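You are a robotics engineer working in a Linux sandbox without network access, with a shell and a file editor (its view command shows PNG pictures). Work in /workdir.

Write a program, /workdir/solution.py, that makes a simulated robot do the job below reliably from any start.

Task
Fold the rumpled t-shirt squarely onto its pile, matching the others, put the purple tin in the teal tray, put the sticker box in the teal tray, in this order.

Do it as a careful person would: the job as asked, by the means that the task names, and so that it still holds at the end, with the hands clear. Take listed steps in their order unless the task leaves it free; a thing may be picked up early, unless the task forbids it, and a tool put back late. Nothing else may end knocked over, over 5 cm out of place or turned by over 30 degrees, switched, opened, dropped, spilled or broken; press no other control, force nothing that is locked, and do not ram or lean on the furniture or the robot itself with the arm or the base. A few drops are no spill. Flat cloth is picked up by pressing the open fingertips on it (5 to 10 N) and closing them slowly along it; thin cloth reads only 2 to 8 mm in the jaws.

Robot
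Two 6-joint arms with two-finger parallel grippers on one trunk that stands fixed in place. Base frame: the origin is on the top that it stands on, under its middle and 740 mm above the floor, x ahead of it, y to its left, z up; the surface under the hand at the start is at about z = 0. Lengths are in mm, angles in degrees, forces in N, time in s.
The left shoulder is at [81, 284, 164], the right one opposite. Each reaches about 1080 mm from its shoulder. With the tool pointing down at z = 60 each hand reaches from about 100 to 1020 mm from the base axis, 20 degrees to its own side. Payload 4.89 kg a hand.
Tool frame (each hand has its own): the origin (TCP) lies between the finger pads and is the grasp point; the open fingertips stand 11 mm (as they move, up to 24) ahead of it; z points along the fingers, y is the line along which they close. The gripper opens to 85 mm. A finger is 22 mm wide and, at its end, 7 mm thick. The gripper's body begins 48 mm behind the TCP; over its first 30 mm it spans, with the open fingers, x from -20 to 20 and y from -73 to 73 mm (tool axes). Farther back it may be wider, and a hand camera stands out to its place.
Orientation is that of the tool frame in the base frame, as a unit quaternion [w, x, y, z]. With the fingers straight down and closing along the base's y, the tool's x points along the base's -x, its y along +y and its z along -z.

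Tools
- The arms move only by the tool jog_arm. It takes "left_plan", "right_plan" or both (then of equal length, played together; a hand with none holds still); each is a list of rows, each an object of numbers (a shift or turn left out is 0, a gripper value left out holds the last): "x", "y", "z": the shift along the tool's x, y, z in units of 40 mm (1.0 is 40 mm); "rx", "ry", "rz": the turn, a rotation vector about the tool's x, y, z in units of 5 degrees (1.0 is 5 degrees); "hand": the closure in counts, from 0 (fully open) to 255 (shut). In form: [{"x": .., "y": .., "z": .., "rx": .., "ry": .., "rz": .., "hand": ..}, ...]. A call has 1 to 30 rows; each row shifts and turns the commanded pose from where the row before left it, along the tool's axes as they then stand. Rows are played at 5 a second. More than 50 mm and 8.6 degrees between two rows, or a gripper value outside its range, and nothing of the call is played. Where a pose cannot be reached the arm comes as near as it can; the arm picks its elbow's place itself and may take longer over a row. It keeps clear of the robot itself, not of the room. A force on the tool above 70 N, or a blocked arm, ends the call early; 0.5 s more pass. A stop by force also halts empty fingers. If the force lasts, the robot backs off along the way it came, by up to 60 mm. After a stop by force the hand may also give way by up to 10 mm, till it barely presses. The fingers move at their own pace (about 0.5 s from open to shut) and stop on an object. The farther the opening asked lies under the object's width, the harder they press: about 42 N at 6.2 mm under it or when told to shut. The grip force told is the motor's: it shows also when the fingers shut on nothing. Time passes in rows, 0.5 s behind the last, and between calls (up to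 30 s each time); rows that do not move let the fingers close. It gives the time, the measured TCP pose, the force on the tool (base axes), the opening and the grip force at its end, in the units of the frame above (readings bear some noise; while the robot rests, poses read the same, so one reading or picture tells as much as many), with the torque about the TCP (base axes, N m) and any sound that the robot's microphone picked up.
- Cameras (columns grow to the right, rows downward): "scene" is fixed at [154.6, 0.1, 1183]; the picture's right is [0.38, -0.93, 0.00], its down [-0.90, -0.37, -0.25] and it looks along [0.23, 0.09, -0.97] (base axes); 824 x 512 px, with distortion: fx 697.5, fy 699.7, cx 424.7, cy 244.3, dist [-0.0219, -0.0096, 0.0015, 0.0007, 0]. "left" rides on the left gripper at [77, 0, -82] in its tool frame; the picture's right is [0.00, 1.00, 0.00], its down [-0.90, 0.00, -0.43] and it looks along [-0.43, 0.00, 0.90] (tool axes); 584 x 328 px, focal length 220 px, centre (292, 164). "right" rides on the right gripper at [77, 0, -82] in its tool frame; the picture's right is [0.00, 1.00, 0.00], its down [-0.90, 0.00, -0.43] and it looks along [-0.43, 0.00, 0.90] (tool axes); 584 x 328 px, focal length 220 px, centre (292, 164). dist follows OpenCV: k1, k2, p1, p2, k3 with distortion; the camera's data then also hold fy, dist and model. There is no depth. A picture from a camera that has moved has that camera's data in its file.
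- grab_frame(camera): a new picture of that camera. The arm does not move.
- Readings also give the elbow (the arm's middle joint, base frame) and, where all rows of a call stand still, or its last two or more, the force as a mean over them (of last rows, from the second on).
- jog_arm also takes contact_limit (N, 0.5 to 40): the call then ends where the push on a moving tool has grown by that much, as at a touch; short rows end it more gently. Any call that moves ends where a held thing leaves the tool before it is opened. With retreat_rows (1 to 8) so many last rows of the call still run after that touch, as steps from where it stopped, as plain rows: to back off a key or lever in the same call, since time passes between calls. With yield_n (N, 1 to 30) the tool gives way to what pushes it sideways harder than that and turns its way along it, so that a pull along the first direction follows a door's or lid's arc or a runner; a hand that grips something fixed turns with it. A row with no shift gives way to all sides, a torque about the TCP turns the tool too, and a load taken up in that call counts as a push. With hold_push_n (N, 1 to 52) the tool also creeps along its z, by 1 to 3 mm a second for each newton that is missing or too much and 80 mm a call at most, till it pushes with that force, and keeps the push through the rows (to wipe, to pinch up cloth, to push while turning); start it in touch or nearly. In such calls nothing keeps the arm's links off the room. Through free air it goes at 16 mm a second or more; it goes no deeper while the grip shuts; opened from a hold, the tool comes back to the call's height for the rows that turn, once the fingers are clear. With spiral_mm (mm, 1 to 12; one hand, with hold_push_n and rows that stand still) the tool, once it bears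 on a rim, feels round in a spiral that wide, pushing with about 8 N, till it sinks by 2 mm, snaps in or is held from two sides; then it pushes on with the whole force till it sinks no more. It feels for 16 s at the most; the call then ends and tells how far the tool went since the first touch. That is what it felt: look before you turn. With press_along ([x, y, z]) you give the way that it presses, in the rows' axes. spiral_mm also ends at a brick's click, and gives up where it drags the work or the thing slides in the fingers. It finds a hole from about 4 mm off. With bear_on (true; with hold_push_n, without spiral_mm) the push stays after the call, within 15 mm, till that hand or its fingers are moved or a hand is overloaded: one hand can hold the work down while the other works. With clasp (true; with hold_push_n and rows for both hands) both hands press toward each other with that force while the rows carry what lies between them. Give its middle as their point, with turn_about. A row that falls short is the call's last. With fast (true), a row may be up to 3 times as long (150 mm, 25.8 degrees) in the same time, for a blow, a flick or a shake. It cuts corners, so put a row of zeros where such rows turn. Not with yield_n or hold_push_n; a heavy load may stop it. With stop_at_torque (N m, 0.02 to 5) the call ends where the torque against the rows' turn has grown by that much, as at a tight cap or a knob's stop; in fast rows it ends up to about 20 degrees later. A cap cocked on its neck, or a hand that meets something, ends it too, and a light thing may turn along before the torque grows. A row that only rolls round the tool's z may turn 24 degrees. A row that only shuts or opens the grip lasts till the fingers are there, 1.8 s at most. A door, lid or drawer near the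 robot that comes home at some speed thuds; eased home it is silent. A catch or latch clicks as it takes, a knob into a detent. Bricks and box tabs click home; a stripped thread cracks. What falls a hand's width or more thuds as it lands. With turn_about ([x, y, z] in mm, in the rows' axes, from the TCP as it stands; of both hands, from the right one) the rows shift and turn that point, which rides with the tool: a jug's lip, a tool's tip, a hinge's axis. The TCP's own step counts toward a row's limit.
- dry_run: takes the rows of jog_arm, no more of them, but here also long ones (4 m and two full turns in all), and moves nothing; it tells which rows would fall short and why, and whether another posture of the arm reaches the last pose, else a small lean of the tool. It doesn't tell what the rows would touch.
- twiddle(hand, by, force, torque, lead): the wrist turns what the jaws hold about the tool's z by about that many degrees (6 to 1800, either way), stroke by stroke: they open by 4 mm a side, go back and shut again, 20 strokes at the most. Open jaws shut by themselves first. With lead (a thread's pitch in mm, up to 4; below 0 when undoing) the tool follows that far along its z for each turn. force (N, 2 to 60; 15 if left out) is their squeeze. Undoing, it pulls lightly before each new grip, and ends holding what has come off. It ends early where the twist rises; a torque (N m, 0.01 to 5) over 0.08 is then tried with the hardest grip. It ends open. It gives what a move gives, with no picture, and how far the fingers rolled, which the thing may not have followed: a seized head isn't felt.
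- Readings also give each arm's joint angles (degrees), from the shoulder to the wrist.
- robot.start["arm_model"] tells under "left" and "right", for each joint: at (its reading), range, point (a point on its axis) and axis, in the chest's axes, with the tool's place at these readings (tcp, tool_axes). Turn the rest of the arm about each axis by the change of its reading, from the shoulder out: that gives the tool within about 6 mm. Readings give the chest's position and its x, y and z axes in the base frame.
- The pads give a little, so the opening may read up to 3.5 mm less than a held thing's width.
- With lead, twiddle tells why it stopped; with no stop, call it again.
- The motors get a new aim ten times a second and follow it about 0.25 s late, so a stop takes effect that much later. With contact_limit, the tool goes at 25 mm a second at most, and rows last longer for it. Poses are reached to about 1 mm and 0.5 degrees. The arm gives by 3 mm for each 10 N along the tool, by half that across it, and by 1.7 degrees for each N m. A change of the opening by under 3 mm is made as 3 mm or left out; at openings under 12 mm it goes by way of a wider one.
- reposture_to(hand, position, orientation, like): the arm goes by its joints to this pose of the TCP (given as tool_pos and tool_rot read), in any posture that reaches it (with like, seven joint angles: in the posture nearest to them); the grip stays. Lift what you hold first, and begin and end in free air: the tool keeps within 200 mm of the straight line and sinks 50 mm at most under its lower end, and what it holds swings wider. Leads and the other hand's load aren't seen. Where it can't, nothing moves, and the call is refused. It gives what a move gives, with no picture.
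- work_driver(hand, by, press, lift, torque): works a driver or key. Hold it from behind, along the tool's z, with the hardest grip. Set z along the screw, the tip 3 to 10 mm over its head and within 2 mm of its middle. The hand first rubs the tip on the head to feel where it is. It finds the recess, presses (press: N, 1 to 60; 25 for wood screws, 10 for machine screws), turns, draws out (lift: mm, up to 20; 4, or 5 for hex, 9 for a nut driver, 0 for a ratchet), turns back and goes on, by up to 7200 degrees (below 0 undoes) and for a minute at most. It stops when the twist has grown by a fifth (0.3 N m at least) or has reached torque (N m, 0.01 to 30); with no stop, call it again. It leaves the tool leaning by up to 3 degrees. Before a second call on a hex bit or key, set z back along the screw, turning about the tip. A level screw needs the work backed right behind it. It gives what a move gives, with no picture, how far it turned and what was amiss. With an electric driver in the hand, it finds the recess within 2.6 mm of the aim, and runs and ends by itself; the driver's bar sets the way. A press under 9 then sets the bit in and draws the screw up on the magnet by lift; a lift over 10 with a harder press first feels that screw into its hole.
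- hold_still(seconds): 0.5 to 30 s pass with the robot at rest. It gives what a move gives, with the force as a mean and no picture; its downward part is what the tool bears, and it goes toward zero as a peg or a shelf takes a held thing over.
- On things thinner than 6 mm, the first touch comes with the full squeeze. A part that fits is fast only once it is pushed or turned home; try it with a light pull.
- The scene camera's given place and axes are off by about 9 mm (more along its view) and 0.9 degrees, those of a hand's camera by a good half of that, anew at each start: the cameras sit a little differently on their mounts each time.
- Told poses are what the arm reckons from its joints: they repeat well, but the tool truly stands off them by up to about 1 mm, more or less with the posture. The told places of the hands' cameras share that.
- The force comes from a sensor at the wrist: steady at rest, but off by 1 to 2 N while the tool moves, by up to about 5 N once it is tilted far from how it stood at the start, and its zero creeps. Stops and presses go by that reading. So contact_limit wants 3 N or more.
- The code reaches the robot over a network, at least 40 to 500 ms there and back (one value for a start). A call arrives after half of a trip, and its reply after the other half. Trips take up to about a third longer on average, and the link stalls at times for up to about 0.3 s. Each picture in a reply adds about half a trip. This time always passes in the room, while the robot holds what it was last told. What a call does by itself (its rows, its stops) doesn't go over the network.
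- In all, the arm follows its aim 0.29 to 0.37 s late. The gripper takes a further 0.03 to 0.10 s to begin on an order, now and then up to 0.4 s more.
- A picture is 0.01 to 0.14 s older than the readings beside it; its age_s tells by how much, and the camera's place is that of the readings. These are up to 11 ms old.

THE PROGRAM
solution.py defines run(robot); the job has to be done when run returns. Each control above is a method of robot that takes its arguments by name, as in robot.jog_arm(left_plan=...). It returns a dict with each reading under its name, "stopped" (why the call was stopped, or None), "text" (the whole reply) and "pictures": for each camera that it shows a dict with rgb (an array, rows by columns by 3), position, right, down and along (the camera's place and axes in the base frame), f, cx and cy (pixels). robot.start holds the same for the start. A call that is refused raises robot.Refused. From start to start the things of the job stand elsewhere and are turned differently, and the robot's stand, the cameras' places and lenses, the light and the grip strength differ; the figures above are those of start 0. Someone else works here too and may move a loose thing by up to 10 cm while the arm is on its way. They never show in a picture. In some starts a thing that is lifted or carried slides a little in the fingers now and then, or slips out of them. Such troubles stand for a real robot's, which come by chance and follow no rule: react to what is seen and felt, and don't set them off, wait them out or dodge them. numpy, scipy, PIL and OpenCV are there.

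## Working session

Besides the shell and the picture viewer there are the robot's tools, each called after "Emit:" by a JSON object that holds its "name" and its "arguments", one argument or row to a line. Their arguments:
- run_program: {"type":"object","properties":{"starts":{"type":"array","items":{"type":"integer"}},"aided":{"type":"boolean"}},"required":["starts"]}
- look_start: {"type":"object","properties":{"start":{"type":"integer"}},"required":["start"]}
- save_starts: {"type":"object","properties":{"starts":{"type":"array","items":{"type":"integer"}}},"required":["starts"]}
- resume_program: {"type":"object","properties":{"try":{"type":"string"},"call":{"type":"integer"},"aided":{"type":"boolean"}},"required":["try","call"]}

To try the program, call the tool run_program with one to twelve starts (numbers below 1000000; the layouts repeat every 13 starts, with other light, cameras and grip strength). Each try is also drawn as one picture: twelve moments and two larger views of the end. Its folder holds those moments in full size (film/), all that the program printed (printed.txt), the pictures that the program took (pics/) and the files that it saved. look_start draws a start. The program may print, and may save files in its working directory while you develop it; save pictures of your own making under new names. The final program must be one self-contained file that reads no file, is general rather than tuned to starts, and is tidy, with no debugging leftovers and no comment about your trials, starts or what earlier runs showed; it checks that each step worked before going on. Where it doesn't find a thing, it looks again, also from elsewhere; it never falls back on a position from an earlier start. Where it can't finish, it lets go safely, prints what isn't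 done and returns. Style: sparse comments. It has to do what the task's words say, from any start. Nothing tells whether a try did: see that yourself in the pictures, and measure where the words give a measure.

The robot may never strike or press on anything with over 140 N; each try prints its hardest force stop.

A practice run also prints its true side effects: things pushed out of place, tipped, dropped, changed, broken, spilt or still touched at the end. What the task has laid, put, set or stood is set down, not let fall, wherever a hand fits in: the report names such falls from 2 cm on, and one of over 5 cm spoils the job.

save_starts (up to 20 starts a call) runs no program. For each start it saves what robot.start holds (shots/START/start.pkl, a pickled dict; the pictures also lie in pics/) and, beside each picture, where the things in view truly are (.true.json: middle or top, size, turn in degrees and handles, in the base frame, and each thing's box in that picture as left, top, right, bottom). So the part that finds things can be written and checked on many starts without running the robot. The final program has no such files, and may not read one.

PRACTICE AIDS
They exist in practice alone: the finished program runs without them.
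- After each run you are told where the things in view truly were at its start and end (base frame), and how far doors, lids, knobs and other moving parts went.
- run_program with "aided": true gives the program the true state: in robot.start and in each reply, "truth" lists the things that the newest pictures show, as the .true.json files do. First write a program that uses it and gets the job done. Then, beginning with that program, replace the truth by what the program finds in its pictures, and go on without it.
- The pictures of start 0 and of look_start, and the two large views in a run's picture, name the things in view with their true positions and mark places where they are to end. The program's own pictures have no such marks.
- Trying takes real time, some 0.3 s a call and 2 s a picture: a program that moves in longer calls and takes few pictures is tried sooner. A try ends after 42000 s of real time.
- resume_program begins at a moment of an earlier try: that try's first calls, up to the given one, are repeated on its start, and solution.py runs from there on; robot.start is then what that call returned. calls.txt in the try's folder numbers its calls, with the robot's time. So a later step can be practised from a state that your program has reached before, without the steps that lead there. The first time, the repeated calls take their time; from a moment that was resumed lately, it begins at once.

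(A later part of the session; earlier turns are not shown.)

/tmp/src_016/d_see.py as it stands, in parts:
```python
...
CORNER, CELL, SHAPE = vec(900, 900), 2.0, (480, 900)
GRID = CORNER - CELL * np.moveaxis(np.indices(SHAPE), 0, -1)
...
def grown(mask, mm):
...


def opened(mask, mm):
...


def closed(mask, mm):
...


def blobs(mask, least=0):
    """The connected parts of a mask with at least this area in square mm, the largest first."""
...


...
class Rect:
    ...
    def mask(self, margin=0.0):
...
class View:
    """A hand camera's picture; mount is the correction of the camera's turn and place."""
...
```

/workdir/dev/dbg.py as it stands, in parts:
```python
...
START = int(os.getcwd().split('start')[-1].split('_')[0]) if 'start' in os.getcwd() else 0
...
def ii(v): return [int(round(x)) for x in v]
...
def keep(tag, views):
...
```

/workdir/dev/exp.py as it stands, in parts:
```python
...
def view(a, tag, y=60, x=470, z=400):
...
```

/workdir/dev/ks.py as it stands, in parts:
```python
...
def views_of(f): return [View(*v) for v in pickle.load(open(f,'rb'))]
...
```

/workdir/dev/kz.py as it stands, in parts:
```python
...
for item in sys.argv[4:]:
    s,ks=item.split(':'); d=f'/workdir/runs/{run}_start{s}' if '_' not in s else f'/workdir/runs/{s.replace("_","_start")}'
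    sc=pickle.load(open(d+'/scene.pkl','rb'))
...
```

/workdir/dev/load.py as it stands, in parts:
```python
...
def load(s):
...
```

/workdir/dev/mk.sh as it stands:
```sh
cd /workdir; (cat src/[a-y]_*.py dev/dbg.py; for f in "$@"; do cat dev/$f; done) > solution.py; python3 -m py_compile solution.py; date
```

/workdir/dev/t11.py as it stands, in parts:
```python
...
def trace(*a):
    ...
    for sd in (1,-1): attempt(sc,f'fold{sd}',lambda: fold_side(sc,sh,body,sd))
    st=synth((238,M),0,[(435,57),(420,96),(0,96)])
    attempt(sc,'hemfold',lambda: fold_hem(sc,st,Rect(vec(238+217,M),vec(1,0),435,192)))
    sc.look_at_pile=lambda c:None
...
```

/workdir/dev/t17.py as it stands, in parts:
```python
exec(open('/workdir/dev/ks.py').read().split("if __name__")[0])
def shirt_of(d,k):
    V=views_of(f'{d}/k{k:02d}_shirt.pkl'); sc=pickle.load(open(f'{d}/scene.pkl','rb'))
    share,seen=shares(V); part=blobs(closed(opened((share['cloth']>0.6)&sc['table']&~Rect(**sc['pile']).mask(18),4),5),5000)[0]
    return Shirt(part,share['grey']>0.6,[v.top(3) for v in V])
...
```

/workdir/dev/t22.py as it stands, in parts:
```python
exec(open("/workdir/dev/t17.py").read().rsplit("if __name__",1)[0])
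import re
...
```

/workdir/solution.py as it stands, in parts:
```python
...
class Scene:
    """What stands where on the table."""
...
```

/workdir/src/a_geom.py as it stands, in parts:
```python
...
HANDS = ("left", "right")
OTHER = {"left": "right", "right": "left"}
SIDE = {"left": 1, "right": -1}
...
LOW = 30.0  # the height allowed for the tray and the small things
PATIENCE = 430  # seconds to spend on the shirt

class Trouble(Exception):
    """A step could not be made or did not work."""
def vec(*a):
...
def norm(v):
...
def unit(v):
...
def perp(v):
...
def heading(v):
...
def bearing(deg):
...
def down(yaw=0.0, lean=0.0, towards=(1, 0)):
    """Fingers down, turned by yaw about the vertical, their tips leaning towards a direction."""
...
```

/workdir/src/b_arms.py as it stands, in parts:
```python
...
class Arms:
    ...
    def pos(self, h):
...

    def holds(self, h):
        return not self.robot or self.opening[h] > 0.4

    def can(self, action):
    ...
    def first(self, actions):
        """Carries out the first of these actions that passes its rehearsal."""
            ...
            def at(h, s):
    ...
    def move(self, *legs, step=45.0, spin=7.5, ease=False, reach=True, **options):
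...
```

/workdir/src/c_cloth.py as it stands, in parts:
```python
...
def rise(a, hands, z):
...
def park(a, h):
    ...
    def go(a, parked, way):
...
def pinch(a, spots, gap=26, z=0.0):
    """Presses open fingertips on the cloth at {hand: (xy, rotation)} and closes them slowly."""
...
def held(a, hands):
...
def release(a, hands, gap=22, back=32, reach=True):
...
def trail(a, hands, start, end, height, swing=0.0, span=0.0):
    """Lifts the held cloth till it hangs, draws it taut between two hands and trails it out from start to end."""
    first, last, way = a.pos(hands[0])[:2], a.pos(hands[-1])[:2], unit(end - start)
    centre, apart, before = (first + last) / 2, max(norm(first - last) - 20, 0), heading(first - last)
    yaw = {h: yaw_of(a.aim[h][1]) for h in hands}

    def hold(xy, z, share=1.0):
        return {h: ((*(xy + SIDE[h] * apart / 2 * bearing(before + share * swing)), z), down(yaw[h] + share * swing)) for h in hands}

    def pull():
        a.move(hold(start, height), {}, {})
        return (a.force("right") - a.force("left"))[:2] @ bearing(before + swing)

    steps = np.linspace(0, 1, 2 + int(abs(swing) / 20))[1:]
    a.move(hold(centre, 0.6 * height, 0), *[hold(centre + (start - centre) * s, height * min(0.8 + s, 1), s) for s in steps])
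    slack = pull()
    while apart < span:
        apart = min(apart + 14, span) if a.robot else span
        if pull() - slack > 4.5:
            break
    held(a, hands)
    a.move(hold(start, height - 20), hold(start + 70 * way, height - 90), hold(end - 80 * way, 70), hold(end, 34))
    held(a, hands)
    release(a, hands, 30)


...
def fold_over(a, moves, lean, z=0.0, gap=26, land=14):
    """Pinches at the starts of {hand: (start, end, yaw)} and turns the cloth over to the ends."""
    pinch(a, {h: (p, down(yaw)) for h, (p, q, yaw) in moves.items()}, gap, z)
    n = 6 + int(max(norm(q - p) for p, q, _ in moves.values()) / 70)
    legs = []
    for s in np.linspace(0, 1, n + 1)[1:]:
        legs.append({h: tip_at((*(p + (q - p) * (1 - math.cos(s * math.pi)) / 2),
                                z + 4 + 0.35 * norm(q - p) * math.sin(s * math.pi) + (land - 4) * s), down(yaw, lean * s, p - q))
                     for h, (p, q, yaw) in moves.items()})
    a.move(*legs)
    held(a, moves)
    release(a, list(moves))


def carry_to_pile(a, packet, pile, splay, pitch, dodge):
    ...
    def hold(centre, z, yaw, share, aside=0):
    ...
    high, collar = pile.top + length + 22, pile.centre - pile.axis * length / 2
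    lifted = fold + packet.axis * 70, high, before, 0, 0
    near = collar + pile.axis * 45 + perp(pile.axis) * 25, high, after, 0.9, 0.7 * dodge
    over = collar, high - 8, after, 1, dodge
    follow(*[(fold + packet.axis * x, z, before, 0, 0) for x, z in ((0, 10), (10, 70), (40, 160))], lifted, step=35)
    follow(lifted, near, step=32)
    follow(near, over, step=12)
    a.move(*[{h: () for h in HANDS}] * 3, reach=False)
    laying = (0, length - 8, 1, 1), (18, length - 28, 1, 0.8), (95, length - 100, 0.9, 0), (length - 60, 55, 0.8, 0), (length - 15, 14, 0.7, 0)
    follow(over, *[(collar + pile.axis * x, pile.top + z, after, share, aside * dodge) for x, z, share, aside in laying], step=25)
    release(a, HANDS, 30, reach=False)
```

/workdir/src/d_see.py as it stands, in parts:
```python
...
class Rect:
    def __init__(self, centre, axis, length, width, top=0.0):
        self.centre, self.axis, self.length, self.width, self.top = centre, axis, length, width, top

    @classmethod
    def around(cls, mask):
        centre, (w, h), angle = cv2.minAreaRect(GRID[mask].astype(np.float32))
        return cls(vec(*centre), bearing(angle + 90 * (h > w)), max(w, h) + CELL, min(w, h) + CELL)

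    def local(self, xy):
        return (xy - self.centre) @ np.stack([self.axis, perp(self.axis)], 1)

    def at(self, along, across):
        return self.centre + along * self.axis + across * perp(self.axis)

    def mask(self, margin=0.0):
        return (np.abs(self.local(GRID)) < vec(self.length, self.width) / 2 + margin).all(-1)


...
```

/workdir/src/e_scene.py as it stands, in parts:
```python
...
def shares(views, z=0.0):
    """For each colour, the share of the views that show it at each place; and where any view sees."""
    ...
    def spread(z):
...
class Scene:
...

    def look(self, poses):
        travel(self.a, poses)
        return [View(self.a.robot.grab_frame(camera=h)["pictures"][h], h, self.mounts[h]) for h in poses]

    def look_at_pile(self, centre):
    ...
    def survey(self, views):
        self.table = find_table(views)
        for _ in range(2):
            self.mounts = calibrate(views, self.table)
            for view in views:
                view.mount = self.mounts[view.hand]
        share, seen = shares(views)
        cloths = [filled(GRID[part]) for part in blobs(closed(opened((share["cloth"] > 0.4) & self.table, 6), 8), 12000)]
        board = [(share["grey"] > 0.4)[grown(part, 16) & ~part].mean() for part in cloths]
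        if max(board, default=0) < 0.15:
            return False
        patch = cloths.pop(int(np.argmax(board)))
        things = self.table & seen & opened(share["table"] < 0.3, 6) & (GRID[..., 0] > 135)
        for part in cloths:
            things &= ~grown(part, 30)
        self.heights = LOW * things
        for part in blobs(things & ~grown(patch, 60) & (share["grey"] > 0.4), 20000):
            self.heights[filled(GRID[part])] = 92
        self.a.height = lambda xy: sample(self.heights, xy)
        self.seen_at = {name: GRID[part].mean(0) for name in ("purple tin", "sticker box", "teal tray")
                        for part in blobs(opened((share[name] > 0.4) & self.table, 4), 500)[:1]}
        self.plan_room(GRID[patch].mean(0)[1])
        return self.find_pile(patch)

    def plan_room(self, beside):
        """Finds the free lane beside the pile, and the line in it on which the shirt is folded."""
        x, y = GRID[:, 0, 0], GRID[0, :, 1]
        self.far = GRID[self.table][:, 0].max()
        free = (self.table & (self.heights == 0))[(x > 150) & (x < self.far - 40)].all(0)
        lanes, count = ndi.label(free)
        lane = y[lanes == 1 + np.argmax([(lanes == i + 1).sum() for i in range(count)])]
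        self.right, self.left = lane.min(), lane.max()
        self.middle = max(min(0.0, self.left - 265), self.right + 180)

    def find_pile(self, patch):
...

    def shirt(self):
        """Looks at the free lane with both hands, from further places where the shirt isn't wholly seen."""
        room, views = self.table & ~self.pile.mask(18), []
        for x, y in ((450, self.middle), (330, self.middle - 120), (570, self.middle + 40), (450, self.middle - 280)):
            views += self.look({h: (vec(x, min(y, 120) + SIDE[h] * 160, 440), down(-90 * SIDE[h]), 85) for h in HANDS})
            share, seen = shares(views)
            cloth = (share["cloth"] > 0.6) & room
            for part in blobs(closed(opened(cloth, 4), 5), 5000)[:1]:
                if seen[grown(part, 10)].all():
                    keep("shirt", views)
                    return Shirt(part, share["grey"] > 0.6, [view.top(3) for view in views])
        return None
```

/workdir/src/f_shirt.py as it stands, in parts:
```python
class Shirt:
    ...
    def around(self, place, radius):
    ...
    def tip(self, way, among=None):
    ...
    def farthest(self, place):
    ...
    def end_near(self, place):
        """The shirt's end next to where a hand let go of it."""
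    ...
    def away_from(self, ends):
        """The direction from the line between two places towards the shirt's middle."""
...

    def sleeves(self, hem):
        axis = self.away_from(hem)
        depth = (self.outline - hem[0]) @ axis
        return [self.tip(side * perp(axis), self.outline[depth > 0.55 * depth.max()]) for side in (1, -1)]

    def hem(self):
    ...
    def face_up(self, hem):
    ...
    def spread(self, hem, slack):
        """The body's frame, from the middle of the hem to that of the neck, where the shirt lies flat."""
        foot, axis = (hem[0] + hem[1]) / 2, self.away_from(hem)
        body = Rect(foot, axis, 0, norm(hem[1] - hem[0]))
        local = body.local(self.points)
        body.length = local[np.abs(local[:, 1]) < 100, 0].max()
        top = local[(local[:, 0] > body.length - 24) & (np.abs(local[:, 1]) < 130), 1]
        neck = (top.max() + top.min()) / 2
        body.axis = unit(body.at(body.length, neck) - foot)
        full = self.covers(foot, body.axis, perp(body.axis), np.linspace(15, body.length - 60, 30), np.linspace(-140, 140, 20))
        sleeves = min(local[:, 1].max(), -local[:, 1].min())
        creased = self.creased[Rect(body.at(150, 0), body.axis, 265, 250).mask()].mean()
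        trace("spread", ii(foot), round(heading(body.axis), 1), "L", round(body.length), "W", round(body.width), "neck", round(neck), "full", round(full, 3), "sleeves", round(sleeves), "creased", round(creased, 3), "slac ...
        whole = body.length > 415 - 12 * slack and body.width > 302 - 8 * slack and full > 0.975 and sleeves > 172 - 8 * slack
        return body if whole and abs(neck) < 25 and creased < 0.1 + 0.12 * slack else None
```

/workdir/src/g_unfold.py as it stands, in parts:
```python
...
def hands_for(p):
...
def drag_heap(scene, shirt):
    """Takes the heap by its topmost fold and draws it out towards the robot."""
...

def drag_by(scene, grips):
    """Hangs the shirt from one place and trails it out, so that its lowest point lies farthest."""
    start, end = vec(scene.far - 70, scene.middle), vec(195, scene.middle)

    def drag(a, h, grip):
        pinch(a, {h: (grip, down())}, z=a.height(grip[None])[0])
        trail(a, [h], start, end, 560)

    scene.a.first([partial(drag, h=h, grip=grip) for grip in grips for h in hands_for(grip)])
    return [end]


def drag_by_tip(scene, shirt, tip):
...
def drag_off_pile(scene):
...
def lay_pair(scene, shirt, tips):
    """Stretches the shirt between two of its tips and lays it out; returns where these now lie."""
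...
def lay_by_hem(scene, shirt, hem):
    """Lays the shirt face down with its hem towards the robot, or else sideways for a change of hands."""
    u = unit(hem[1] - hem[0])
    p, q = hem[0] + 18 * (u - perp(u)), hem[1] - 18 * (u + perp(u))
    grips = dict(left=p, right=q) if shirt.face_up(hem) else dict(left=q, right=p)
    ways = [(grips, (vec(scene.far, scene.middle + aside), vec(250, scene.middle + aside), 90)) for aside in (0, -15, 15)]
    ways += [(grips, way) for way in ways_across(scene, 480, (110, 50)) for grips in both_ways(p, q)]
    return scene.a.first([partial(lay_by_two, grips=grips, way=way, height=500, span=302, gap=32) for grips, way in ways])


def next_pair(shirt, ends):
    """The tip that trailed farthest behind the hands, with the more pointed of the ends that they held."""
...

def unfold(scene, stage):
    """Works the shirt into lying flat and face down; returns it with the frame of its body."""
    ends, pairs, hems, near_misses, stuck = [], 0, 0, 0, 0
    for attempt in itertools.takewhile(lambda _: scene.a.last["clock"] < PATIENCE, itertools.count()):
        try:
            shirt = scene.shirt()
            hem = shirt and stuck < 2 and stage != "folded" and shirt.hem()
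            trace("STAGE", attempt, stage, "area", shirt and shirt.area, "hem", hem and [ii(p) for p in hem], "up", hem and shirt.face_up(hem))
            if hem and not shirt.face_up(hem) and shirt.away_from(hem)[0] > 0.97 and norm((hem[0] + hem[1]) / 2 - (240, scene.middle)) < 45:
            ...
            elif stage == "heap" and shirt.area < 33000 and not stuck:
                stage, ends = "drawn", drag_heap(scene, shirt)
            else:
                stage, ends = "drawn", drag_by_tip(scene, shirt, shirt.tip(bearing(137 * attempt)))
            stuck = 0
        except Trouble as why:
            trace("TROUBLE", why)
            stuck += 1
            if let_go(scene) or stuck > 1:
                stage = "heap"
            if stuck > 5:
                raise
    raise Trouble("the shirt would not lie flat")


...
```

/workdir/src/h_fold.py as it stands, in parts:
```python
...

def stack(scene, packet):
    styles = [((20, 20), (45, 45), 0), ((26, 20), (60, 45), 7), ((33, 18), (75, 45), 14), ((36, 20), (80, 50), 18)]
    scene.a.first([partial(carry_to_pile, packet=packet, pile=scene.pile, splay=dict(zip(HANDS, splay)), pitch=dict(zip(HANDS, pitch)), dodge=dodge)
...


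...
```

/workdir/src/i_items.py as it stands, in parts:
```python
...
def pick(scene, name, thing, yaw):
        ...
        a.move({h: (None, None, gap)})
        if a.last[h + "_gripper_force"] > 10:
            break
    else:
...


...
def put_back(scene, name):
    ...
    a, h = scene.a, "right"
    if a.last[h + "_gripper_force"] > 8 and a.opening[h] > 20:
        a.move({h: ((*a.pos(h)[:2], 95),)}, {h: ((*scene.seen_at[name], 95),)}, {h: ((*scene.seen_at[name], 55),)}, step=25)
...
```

```bash
cd /workdir; rm -rf /tmp/src_019; cp -r src /tmp/src_019; python3 - <<'E'
import re
def sub(f,a,b):
    s=open('src/'+f).read(); assert s.count(a)==1,(f,a,s.count(a)); open('src/'+f,'w').write(s.replace(a,b))
sub('b_arms.py','''    def holds(self, h):''','''    def grip(self, h):
        return self.last[h + "_gripper_force"] if self.robot else 40.0

    def holds(self, h):''')
sub('c_cloth.py','''    slack = pull()
    while apart < span:
        apart = min(apart + 14, span) if a.robot else span
        if pull() - slack > 4.5:
            break
    held(a, hands)
    a.move(hold(start, height - 20), hold(start + 70 * way, height - 90), hold(end - 80 * way, 70), hold(end, 34))
''','''    slack = pull()
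    while apart < span:
        apart = min(apart + 14, span) if a.robot else span
        if pull() - slack > min(4.5, *(0.9 * a.grip(h) for h in hands)):
            break
    held(a, hands)
    a.move(hold(start, height - 20), hold(start + 70 * way, height - 90), hold(end - 80 * way, 50 + LAND), hold(end, 24 + LAND))
''')
sub('c_cloth.py','''    a.move(*legs)
    held(a, moves)
    release(a, list(moves))
''','''    a.move(*legs)
    held(a, moves)
''')
sub('c_cloth.py','''"""Pinches at the starts of {hand: (start, end, yaw)} and turns the cloth over to the ends."""''','''"""Pinches at the starts of {hand: (start, end, yaw)} and turns the cloth over to the ends, keeping hold."""''')
sub('c_cloth.py','(length - 15, 14, 0.7, 0)','(length - 15, 17, 0.7, 0)')

sub('e_scene.py','''        self.heights = LOW * things
''','''        self.heights = LOW * (grown(things, 6) & ~grown(patch, 30) | things)
''')
sub('e_scene.py','''        self.middle = max(min(0.0, self.left - 265), self.right + 180)
''','''        by_sleeve = GRID[(self.heights > 0) & (GRID[..., 0] > 440) & (GRID[..., 1] < self.right), 1].max(initial=-1000)
        self.middle = max(min(0.0, self.left - 265), self.right + 175, by_sleeve + 212)
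''')
sub('e_scene.py','''    def shirt(self):
        """Looks at the free lane with both hands, from further places where the shirt isn't wholly seen."""
        room, views = self.table & ~self.pile.mask(18), []
        for x, y in ((450, self.middle), (330, self.middle - 120), (570, self.middle + 40), (450, self.middle - 280)):
            views += self.look({h: (vec(x, min(y, 120) + SIDE[h] * 160, 440), down(-90 * SIDE[h]), 85) for h in HANDS})
            share, seen = shares(views)
            cloth = (share["cloth"] > 0.6) & room
            for part in blobs(closed(opened(cloth, 4), 5), 5000)[:1]:
''','''    def loose_cloth(self, share):
        return blobs(closed(opened((share["cloth"] > 0.6) & self.table & ~self.pile.mask(18), 4), 5), 5000)[:1]

    def shirt(self):
        """Looks at the free lane with both hands, from further places where the shirt isn't wholly seen."""
        views = []
        for x, y in ((450, self.middle), (330, self.middle - 120), (570, self.middle + 40), (450, self.middle - 280)):
            views += self.look({h: (vec(x, min(y, 120) + SIDE[h] * 160, 440), down(-90 * SIDE[h]), 85) for h in HANDS})
            share, seen = shares(views)
            for part in self.loose_cloth(share):
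''')
sub('e_scene.py','''        return [View(self.a.robot.grab_frame(camera=h)["pictures"][h], h, self.mounts[h]) for h in poses]
''','''        return [self.view(h) for h in poses]
''')
sub('e_scene.py','''    def look(self, poses):''','''    def view(self, h):
        return View(self.a.robot.grab_frame(camera=h)["pictures"][h], h, self.mounts[h])

    def look(self, poses):''')

sub('f_shirt.py','''        whole = body.length > 415 - 12 * slack and body.width > 302 - 8 * slack and full > 0.975 and sleeves > 172 - 8 * slack
        return body if whole and abs(neck) < 25 and creased < 0.1 + 0.12 * slack else None
''','''        whole = body.length > SHORT and body.width > 294 - 8 * slack and full > 0.975 and sleeves > 168 - 10 * slack
        return body if whole and np.ptp(top) < 225 and abs(neck) < 35 and creased < 0.12 + 0.1 * slack else None
''')
sub('f_shirt.py','''    def sleeves(self, hem):
        axis = self.away_from(hem)
        depth = (self.outline - hem[0]) @ axis
        return [self.tip(side * perp(axis), self.outline[depth > 0.55 * depth.max()]) for side in (1, -1)]
''','''    def depths(self, hem):
        return (self.outline - hem[0]) @ self.away_from(hem)

    def sleeves(self, hem):
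        upper = self.outline[self.depths(hem) > 0.55 * self.depths(hem).max()]
        return [self.tip(side * perp(self.away_from(hem)), upper) for side in (1, -1)]

    def edge_near(self, place, outward):
        """Where the cloth ends on the line from a place outwards."""
        near = self.around(place, 40) - place
        return place + outward * (near[np.abs(near @ perp(outward)) < 8] @ outward).max(initial=-10)
''')
sub('a_geom.py','PATIENCE = 430','SHORT = 385  # the least length of a shirt that lies spread out\nPATIENCE = 430')

sub('g_unfold.py','''    p, q = hem[0] + 18 * (u - perp(u)), hem[1] - 18 * (u + perp(u))
''','''    p, q = (shirt.edge_near(corner - 20 * perp(u), perp(u)) - DEPTH * perp(u) for corner in (hem[0] + 18 * u, hem[1] - 18 * u))
''')
sub('g_unfold.py','height=500, span=302, gap=32)','height=505, span=298, gap=28)')
sub('g_unfold.py','''def drag_by(scene, grips):
    """Hangs the shirt from one place and trails it out, so that its lowest point lies farthest."""
    start, end = vec(scene.far - 70, scene.middle), vec(195, scene.middle)

    def drag(a, h, grip):
        pinch(a, {h: (grip, down())}, z=a.height(grip[None])[0])
        trail(a, [h], start, end, 560)

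    scene.a.first([partial(drag, h=h, grip=grip) for grip in grips for h in hands_for(grip)])
    return [end]
''','''def hang_out(a, scene, h):
    """Hangs the shirt from one hand and trails it out, so that its lowest point lies farthest."""
    park(a, OTHER[h])
    trail(a, [h], vec(scene.far - 70, scene.middle), vec(195, scene.middle), 560)
    return [a.pos(h)[:2]]


def drag_by(scene, grips):
    def drag(a, h, grip):
        pinch(a, {h: (grip, down())}, z=a.height(grip[None])[0])
        return hang_out(a, scene, h)

    return scene.a.first([partial(drag, h=h, grip=grip) for grip in grips for h in hands_for(grip)])
''')
s=open('src/g_unfold.py').read()
i=s.index('def unfold(')
s=s[:i]+'''def unfold(scene, stage, ends):
    """Works the shirt into lying flat and face down; returns it with the frame of its body."""
    pairs, hems, near_misses, stuck = 0, 0, 0, 0
    for attempt in itertools.takewhile(lambda _: scene.a.last["clock"] < PATIENCE, itertools.count()):
        try:
            shirt = scene.shirt()
            hem = shirt and stuck < 2 and stage != "folded" and shirt.hem()
            trace("STAGE", attempt, stage, "area", shirt and shirt.area, "hem", hem and [ii(p) for p in hem], "up", hem and shirt.face_up(hem), "L", hem and round(shirt.depths(hem).max()))
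            tucked = stage == "hemmed" and hem and norm(hem[1] - hem[0]) < 285
            if hem and not shirt.face_up(hem) and shirt.away_from(hem)[0] > 0.97 and norm((hem[0] + hem[1]) / 2 - (240, scene.middle)) < 50:
                body = shirt.spread(hem, min(near_misses / 2, 1))
                if body:
                    return shirt, body
                near_misses += 1
                tucked = tucked or stage == "hemmed" and shirt.depths(hem).max() < SHORT + 5
            pair = shirt and stage == "laid" and pairs < 4 and next_pair(shirt, ends)
            if not shirt:
                stage, ends = "drawn", drag_off_pile(scene)
            elif hem and hems < 4 and not tucked:
                stage, ends, hems = "hemmed", lay_by_hem(scene, shirt, hem), hems + 1
            elif stage == "hemmed":
                stage, ends, hems = "laid", lay_pair(scene, shirt, shirt.sleeves(ends)), 0
            elif pair:
                stage, ends, pairs = "laid", lay_pair(scene, shirt, pair), pairs + 1
            elif stage == "hung":
                stage, ends, pairs = "laid", lay_pair(scene, shirt, [shirt.end_near(ends[0]), shirt.farthest(ends[0])]), 0
            elif stage == "drawn":
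                stage, ends, hems = "hung", drag_by_tip(scene, shirt, shirt.farthest(ends[0])), 0
            elif stage == "heap" and shirt.area < 33000 and not stuck:
                stage, ends = "drawn", drag_heap(scene, shirt)
            else:
                stage, ends = "drawn", drag_by_tip(scene, shirt, shirt.tip(bearing(137 * attempt)))
            stuck = 0
        except Trouble as why:
            trace("TROUBLE", why)
            stuck += 1
            stage, ends = let_go(scene) or ((stage, ends) if stuck == 1 else ("heap", []))
            if stuck > 5:
                raise
    raise Trouble("the shirt would not lie flat")


def let_go(scene):
    """Lays down in the free lane whatever cloth is still held; then tells the stage reached and where the hands let go."""
    a = scene.a
    hands = [h for h in HANDS if 0.4 < a.opening[h] < 18]
    if not hands:
        return rise(a, HANDS, 150)
    centre = np.mean([a.pos(h) for h in hands], 0)
    ways = [[vec(0, 0, max(330 - centre[2], 0)), vec(470, scene.middle, 330) - centre, vec(400, scene.middle, 40) - centre],
            [vec(0, 0, 45 + a.height(centre[None, :2])[0] - centre[2])], [np.zeros(3)]]

    def set_down(a, shifts):
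        for h in HANDS:
            if h not in hands:
                park(a, h)
        a.move(*[{h: (a.pos(h) + shift,) for h in hands} for shift in shifts])
        release(a, hands, 40)
        return "heap", []

    hang = [lambda a: ("hung", hang_out(a, scene, hands[0]))] if len(hands) == 1 and centre[2] > 200 else []
    try:
        return a.first(hang + [partial(set_down, shifts=shifts) for shifts in ways])
    except Trouble:
        a.move({h: (None, None, 40) for h in hands})
        return "heap", []
'''
open('src/g_unfold.py','w').write(s)
sub('y_main.py','''    stage = "heap"
    while True:
        shirt, body = unfold(scene, stage)
''','''    stage, ends = "heap", []
    while True:
        shirt, body = unfold(scene, stage, ends)
''')
sub('y_main.py','''            let_go(scene)
            stage = "folded"
''','''            stage, ends = let_go(scene) or ("folded", [])
''')
s=open('src/h_fold.py').read()
i=s.index('def stack(')
s='''def overhang(scene, view, body, side):
    """How far out from the body's middle line the cloth lies beside the chest."""
    keep("edge", [view])
    for part in scene.loose_cloth(shares([view], 10)[0]):
        local = body.local(GRID[part])
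        return (side * local[np.abs(local[:, 0] - body.length + 105) < 65, 1]).max(initial=0)
    raise Trouble("the shirt was not found")


def fold_side(scene, shirt, body, side):
    """Folds one side with its sleeve onto the back, a little farther at the hem so that this end stays hidden later."""
    local = body.local(shirt.points) * (1, side)
    edge = local[local[:, 0] < 45, 1].max()
    sleeve = local[np.abs(local[:, 0] - body.length + 98) < 12, 1].max()
    corner = local[local[:, 1] > edge - 35, 0].min() + 15, edge - 8
    near, far = HANDS[::side]
    half, inward = scene.pile.width / 2 - 3, vec(*-side * perp(body.axis), 0)

    def turn_in(a, out, lean):
        starts = {near: (*corner, half - 9), far: (body.length - 98, min(sleeve - 13, out), half)}
        fold_over(a, {h: (body.at(x, side * y), body.at(x, side * (2 * line + 11 - y)), 0) for h, (x, y, line) in starts.items()}, lean)
        release(a, [near])
        a.move({near: (vec(*body.at(body.length - 140, side * (half + 10)), 330), down(-90 * side), 85)})
        for _ in range(3 if a.robot else 0):
            excess = overhang(scene, scene.view(near), body, side) - half
            trace("EXCESS", side, round(excess, 1), "sleeve", round(sleeve), "out", out, "lean", lean)
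            draw_in = lambda a: a.move({far: (a.pos(far) + min(1.8 * excess, 45) * inward,)}, step=25)
            if excess < 3.5 or not a.can(draw_in):
                break
            draw_in(a)
        release(a, [far])

    scene.a.first([partial(turn_in, out=out, lean=lean) for out in (225, 205, 185, 165, 150, 135) if out < max(sleeve + 7, 136) for lean in (45, 30, 15)])


def measure(scene, axis):
    """The shirt and the rectangle around it, with its length along the given axis."""
    shirt = scene.shirt()
    if shirt is None:
        raise Trouble("the shirt was not found")
    rect = Rect.along(shirt.points, axis)
    trace("RECT", ii(rect.centre), round(heading(rect.axis), 1), round(rect.length), round(rect.width), round(shirt.area / rect.length / rect.width, 3), rect.edges(shirt.points).round().tolist())
    return shirt, rect


def fold_hem(scene, shirt, strip):
    """Folds the hem up towards the collar."""
    local, moves = strip.local(shirt.points), {}
    line = strip.length / 2 - scene.pile.length - 16
    for h in HANDS:
        y = SIDE[h] * ((local[local[:, 0] < 50 - strip.length / 2, 1] * SIDE[h]).max() - 14)
        x = local[np.abs(local[:, 1] - y) < 10, 0].min() + 9
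        moves[h] = strip.at(x, y), strip.at(2 * line - x, y), heading(strip.axis) - 90 * SIDE[h]

    def turn_up(a, lean):
        fold_over(a, moves, lean, z=3, land=22)
        release(a, HANDS)

    scene.a.first([partial(turn_up, lean=lean) for lean in (45, 35, 25, 10)])


def fold(scene, shirt, body):
    """Folds the flat shirt to the pile's size and returns the packet's rectangle."""
    pile = scene.pile
    fold_side(scene, shirt, body, 1)
    shirt, _ = measure(scene, body.axis)
    fold_side(scene, shirt, body, -1)
    shirt, strip = measure(scene, body.axis)
    along, left, right = strip.edges(shirt.points).T
    strip = Rect.along(shirt.points, unit(strip.axis + np.polyfit(along, (left + right) / 2, 1)[0] * perp(strip.axis)))
    trace("STRIP", round(heading(strip.axis), 1), round(strip.width))
    if strip.width > pile.width + 16 or np.median(left - right) < pile.width - 26 or shirt.area < 0.84 * strip.length * strip.width:
        raise Trouble("the sides are not folded squarely")
    fold_hem(scene, shirt, strip)
    shirt, packet = measure(scene, strip.axis)
    if packet.width > pile.width + 16 or not -14 < packet.length - pile.length < 20 or shirt.area < 0.84 * packet.length * packet.width:
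        raise Trouble("the hem is not folded squarely")
    _, left, right = packet.edges(shirt.points)[0]
    return Rect(packet.at(0, (left + right) / 2), packet.axis, packet.length, left - right)


'''+s[i:]
open('src/h_fold.py','w').write(s)
sub('d_see.py','''    def local(self, xy):''','''    @classmethod
    def along(cls, points, axis):
        frame = np.array([axis, perp(axis)])
        local = points @ frame.T
        return cls((local.max(0) + local.min(0)) / 2 @ frame, axis, *np.ptp(local, axis=0) + CELL)

    def edges(self, points):
        """Rows of how far along, with the left and the right edge there, short of the rounded ends."""
        along, across = self.local(points).T
        rows = [(x, across[np.abs(along - x) < 10]) for x in np.linspace(22 - self.length / 2, self.length / 2 - 50, 7)]
        return np.array([(x, y.max(initial=0) + 1, y.min(initial=0) - 1) for x, y in rows])

    def local(self, xy):''')
sub('i_items.py','''a.last[h + "_gripper_force"] > 10''','a.grip(h) > 10')
sub('i_items.py','''a.last[h + "_gripper_force"] > 8''','a.grip(h) > 8')
E
cat >> dev/dbg.py <<'E'
DEPTH = (9, 9, 6, 12)[START % 4]
LAND = (10, 26, 18, 26)[START % 4]
E
echo 'DEPTH, LAND = 9, 26' >> dev/fake.py
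sed -i 's/^    attempt(sc,.stack.,lambda: stack(sc,Rect(vec(238+435-117,M),vec(1,0),234,192)))/    attempt(sc,"stack",lambda: stack(sc,Rect(vec(238+435-117,M),vec(1,0),234,176)))\n    big=synth((238,M),0,[(435,57),(345,250),(275,208),(290,157),(0,159)])\n    for sd in (1,-1): attempt(sc,f"bigfold{sd}",lambda: fold_side(sc,big,body,sd))/; s/\[(435,57),(420,96),(0,96)\]/[(435,57),(420,89),(0,80)]/; s/435,192))/435,178))/' dev/t11.py; ls /tmp/sv*.pkl | head -3; (python3 dev/t11.py 26,27,28,29,31,32 > /tmp/a.txt 2>&1 &  python3 dev/t11.py 33,34,35,36,37,38 > /tmp/b.txt 2>&1; wait); cat /tmp/a.txt /tmp/b.txt
```

```text
/tmp/sv26.pkl
/tmp/sv27.pkl
/tmp/sv28.pkl
26 0 lane -172.0 406.0 middle 36.0 36.0 {'purple tin': [600, -253], 'sticker box': [595, -360], 'teal tray': [483, -275]}
   hem wrong: ok (30 no, 3s) [[271, -74], [569, -74]] 
Traceback (most recent call last):
  File "/workdir/dev/t11.py", line 58, in <module>
    for sd in (1,-1): attempt(sc,f'fold{sd}',lambda: fold_side(sc,sh,body,sd))
                      ~~~~~~~^^^^^^^^^^^^^^^^^^^^^^^^^^^^^^^^^^^^^^^^^^^^^^^^^
  File "/workdir/dev/t11.py", line 28, in attempt
    try: r=f(); home(sc); res='ok'
           ~^^
  File "/workdir/dev/t11.py", line 58, in <lambda>
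    for sd in (1,-1): attempt(sc,f'fold{sd}',lambda: fold_side(sc,sh,body,sd))
                                                     ~~~~~~~~~^^^^^^^^^^^^^^^
  File "/workdir/src/h_fold.py", line 12, in fold_side
    local = body.local(shirt.points) * (1, side)
            ^^^^^^^^^^
AttributeError: 'NoneType' object has no attribute 'local'
33 7 lane -420.0 154.0 middle -111.0 -111.0 {'purple tin': [614, -447], 'sticker box': [582, -563], 'teal tray': [482, -532]}
   hem wrong: ok (30 no, 2s) [[569, 0], [271, -2]] 
Traceback (most recent call last):
  File "/workdir/dev/t11.py", line 58, in <module>
    for sd in (1,-1): attempt(sc,f'fold{sd}',lambda: fold_side(sc,sh,body,sd))
                      ~~~~~~~^^^^^^^^^^^^^^^^^^^^^^^^^^^^^^^^^^^^^^^^^^^^^^^^^
  File "/workdir/dev/t11.py", line 28, in attempt
    try: r=f(); home(sc); res='ok'
           ~^^
  File "/workdir/dev/t11.py", line 58, in <lambda>
    for sd in (1,-1): attempt(sc,f'fold{sd}',lambda: fold_side(sc,sh,body,sd))
                                                     ~~~~~~~~~^^^^^^^^^^^^^^^
  File "/workdir/src/h_fold.py", line 12, in fold_side
    local = body.local(shirt.points) * (1, side)
            ^^^^^^^^^^
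AttributeError: 'NoneType' object has no attribute 'local'
```

```bash
cd /workdir; sed -i 's/^TEMPLATE=.*/TEMPLATE=[(435,50),(415,88),(388,150),(340,215),(285,200),(290,157),(0,159)]/' dev/t11.py; (python3 dev/t11.py 26,27,28,29,31,32 v > /tmp/a.txt 2>&1 &  python3 dev/t11.py 33,34,35,36,37,38 v > /tmp/b.txt 2>&1; wait); cat /tmp/a.txt /tmp/b.txt | cut -c1-170
```

```text
26 0 lane -172.0 406.0 middle 36.0 36.0 {'purple tin': [600, -253], 'sticker box': [595, -360], 'teal tray': [483, -275]}
   hem wrong: ok (30 no, 3s) [[271, -74], [569, -74]] 
   fold-1: ok (1 no, 1s)  
   bigfold-1: ok (1 no, 1s)  
27 1 lane -126.0 368.0 middle 49.0 49.0 {'purple tin': [585, -267], 'sticker box': [574, -360], 'teal tray': [481, -311]}
   hem wrong: ok (30 no, 3s) [[271, -61], [569, -61]] 
   fold-1: ok (1 no, 1s)  
   hemfold: ok (1 no, 1s)  
   bigfold-1: ok (1 no, 1s)  
28 2 lane -156.0 400.0 middle 54.0 54.0 {'purple tin': [595, -187], 'sticker box': [586, -303], 'teal tray': [481, -269]}
   hem wrong: ok (30 no, 3s) [[271, -56], [569, -56]] 
   fold-1: ok (4 no, 1s)  
   hemfold: ok (1 no, 1s)  
   bigfold-1: ok (7 no, 1s)  
29 3 lane -96.0 354.0 middle 79.0 79.0 {'purple tin': [603, -262], 'sticker box': [591, -366], 'teal tray': [485, -290]}
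   hem wrong: ok (30 no, 3s) [[271, -31], [569, -31]] 
   fold-1: ok (2 no, 1s)  
   hemfold: ok (1 no, 1s)  
   bigfold-1: ok (2 no, 1s)  
31 5 lane -118.0 344.0 middle 57.0 57.0 {'purple tin': [617, -246], 'sticker box': [592, -343], 'teal tray': [477, -313]}
   hem wrong: ok (30 no, 3s) [[271, -53], [569, -53]] 
   fold-1: ok (1 no, 1s)  
   hemfold: ok (1 no, 0s)  
   bigfold-1: ok (1 no, 1s)  
32 6 lane -420.0 142.0 middle -123.0 -123.0 {'purple tin': [585, -453], 'sticker box': [608, -554], 'teal tray': [483, -521]}
   ends: ok (4 no, 2s) [[660, 47], [180, 47]] 
   side1,200: ok (22 no, 3s) [[660, 47], [180, 47]] 
   side1,650: ok (22 no, 3s) [[660, 47], [180, 47]] 
   side-1,200: ok (22 no, 3s) [[660, 47], [180, 47]] 
   side-1,650: ok (22 no, 3s) [[660, 47], [180, 47]] 
   hem-1,0: ok (30 no, 4s) [[569, -14], [271, -12]] 
   hem wrong: ok (30 no, 3s) [[569, -12], [271, -14]] 
   sleeves: ok (22 no, 3s) [[660, 47], [180, 47]] 
   fold1: ok (2 no, 1s)  
   hemfold: ok (1 no, 1s)  
   stack: ok (2 no, 1s)  
   bigfold1: ok (2 no, 1s)  
33 7 lane -420.0 154.0 middle -111.0 -111.0 {'purple tin': [614, -447], 'sticker box': [582, -563], 'teal tray': [482, -532]}
   hem wrong: ok (30 no, 4s) [[569, 0], [271, -2]] 
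   fold1: ok (2 no, 1s)  
   hemfold: ok (1 no, 1s)  
   stack: ok (2 no, 1s)  
   bigfold1: ok (2 no, 1s)  
34 8 lane -168.0 420.0 middle 42.0 42.0 {'purple tin': [582, -224], 'sticker box': [580, -311], 'teal tray': [484, -266]}
   hem wrong: ok (30 no, 3s) [[271, -68], [569, -68]] 
   fold-1: ok (1 no, 1s)  
   bigfold-1: ok (4 no, 1s)  
35 9 lane -40.0 402.0 middle 135.0 135.0 {'purple tin': [608, -188], 'sticker box': [601, -313], 'teal tray': [480, -173]}
   ends: ok (4 no, 2s) [[180, 10], [660, 10]] 
   side1,200: ok (22 no, 4s) [[180, 10], [660, 10]] 
   side1,650: ok (22 no, 4s) [[180, 10], [660, 10]] 
   hem1,0: ok (30 no, 4s) [[271, 24], [569, 26]] 
   side-1,200: ok (22 no, 2s) [[180, 11], [660, 9]] 
   side-1,650: ok (22 no, 3s) [[180, 10], [660, 10]] 
   hem wrong: ok (30 no, 3s) [[271, 26], [569, 24]] 
   sleeves: ok (22 no, 3s) [[180, 10], [660, 10]] 
   fold-1: ok (2 no, 1s)  
   hemfold: ok (2 no, 1s)  
   bigfold-1: ok (2 no, 1s)  
36 10 lane -164.0 324.0 middle 11.0 11.0 {'purple tin': [590, -235], 'sticker box': [602, -351], 'teal tray': [475, -314]}
   hem-1,0: FAIL no way to reach it (27 no, 3s)  ['too near things at the fingers, left at [ 259. -145.   33.]', 'too near things at the fingers, left at [ 259. -145.   3
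   hem-1,999: FAIL no way to reach it (27 no, 3s)  ['too near things at the fingers, right at [ 541. -145.   33.]', 'too near things at the fingers, right at [ 541. -145.
   hem wrong: ok (30 no, 4s) [[271, -99], [569, -99]] 
   fold-1: ok (4 no, 1s)  
   bigfold-1: ok (7 no, 2s)  
37 11 lane -134.0 404.0 middle 41.0 41.0 {'purple tin': [579, -201], 'sticker box': [607, -318], 'teal tray': [477, -282]}
   hem wrong: ok (30 no, 3s) [[271, -69], [569, -69]] 
   fold-1: ok (4 no, 1s)  
   bigfold-1: ok (7 no, 2s)  
38 12 lane -132.0 398.0 middle 43.0 43.0 {'purple tin': [588, -226], 'sticker box': [557, -353], 'teal tray': [455, -326]}
   hem wrong: ok (30 no, 3s) [[271, -67], [569, -67]] 
   fold-1: ok (1 no, 1s)  
   hemfold: ok (1 no, 1s)  
   bigfold-1: ok (4 no, 1s)  
```

```bash
cd /workdir; cat > dev/t23.py <<'E'
exec(open("/workdir/dev/t17.py").read().rsplit("if __name__",1)[0])
for run,s,k in (('019',68,7),('016',53,6),('016',59,6),('019',73,9),('019',77,12)):
    d=f'/workdir/runs/{run}_start{s}'
    sc=Scene.__new__(Scene); vars(sc).update(pickle.load(open(d+'/scene.pkl','rb'))); sc.pile=Rect(**sc.pile)
    sh=shirt_of(d,k); body=sh.spread(sh.hem(),1)
    hem=sh.hem(); u=unit(hem[1]-hem[0])
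    print('hem',hem,[sh.edge_near(c-20*perp(u),perp(u)) for c in (hem[0]+18*u,hem[1]-18*u)])
    V=views_of(f'{d}/k{k+2:02d}_shirt.pkl')
    print(s,'overhang',overhang(sc,V[0],body,1),overhang(sc,V[1],body,-1))
    sc.shirt=lambda: shirt_of(d,k+2)
    shirt,strip=measure(sc,body.axis)
    along, left, right = strip.edges(shirt.points).T
    strip = Rect.along(shirt.points, unit(strip.axis + np.polyfit(along, (left + right) / 2, 1)[0] * perp(strip.axis)))
    print(heading(strip.axis),strip.width,np.median(left-right),shirt.area/strip.length/strip.width)
    if s in (68,53,59):
        sc.shirt=lambda: shirt_of(d,k+3); measure(sc,strip.axis)
E
python3 dev/t23.py; sed -i 's/^PATIENCE = 430/PATIENCE = 400/' src/a_geom.py; sh dev/mk.sh; python3 -m pyflakes solution.py 2>/dev/null | head
```

```text
spread [216, 78] 4.1 L 427 W 309 neck 15 full 1.0 sleeves 184 creased 0.05 slack 1
hem (array([221.2, -76.4]), array([210. , 232.5])) [array([213.8, -58.7]), array([210.1, 214.5])]
68 overhang 89.64402745753851 88.90198367390668
RECT [422, 91] 4.1 447 183 0.905 [[-202.0, 89.0, -91.0], [-139.0, 90.0, -90.0], [-77.0, 91.0, -87.0], [-14.0, 90.0, -86.0], [49.0, 91.0, -86.0], [111.0, 89.0, -81.0], [174.0, 88.0, -80.0]]
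4.940300470492093 181.0848040660012 177.27627315835562 0.9101229515057236
RECT [528, 101] 4.9 236 192 0.859 [[-96.0, 89.0, -86.0], [-69.0, 96.0, -87.0], [-41.0, 91.0, -93.0], [-14.0, 88.0, -96.0], [13.0, 90.0, -95.0], [41.0, 88.0, -93.0], [68.0, 89.0, -88.0]]
spread [228, 39] -0.6 L 432 W 322 neck 9 full 0.983 sleeves 189 creased 0.023 slack 1
hem (array([ 223., -122.]), array([232.8, 199.6])) [array([ 219.8, -103.9]), array([229.8, 181.7])]
53 overhang 94.00173540231133 87.4480967892626
RECT [435, 39] -0.6 447 181 0.926 [[-201.0, 86.0, -88.0], [-139.0, 89.0, -89.0], [-76.0, 90.0, -91.0], [-14.0, 88.0, -86.0], [48.0, 89.0, -83.0], [111.0, 88.0, -84.0], [173.0, 88.0, -82.0]]
0.005945188138690638 180.01141298357967 174.19853746480823 0.9303684867330878
RECT [541, 39] 0.0 228 180 0.898 [[-92.0, 88.0, -90.0], [-66.0, 90.0, -84.0], [-40.0, 88.0, -82.0], [-14.0, 88.0, -82.0], [12.0, 86.0, -86.0], [38.0, 86.0, -86.0], [64.0, 88.0, -86.0]]
spread [242, -95] -1.6 L 408 W 303 neck 4 full 0.995 sleeves 198 creased 0.244 slack 1
hem (array([ 236. , -246.5]), array([247.5,  56. ])) [array([ 231.8, -228.3]), array([244.2,  38.1])]
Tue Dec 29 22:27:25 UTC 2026Traceback (most recent call last):
  File "/workdir/dev/t23.py", line 9, in <module>
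    print(s,'overhang',overhang(sc,V[0],body,1),overhang(sc,V[1],body,-1))
                       ~~~~~~~~^^^^^^^^^^^^^^^^
  File "/workdir/src/h_fold.py", line 5, in overhang
    local = body.local(GRID[part])
            ^^^^^^^^^^
AttributeError: 'NoneType' object has no attribute 'local'
```

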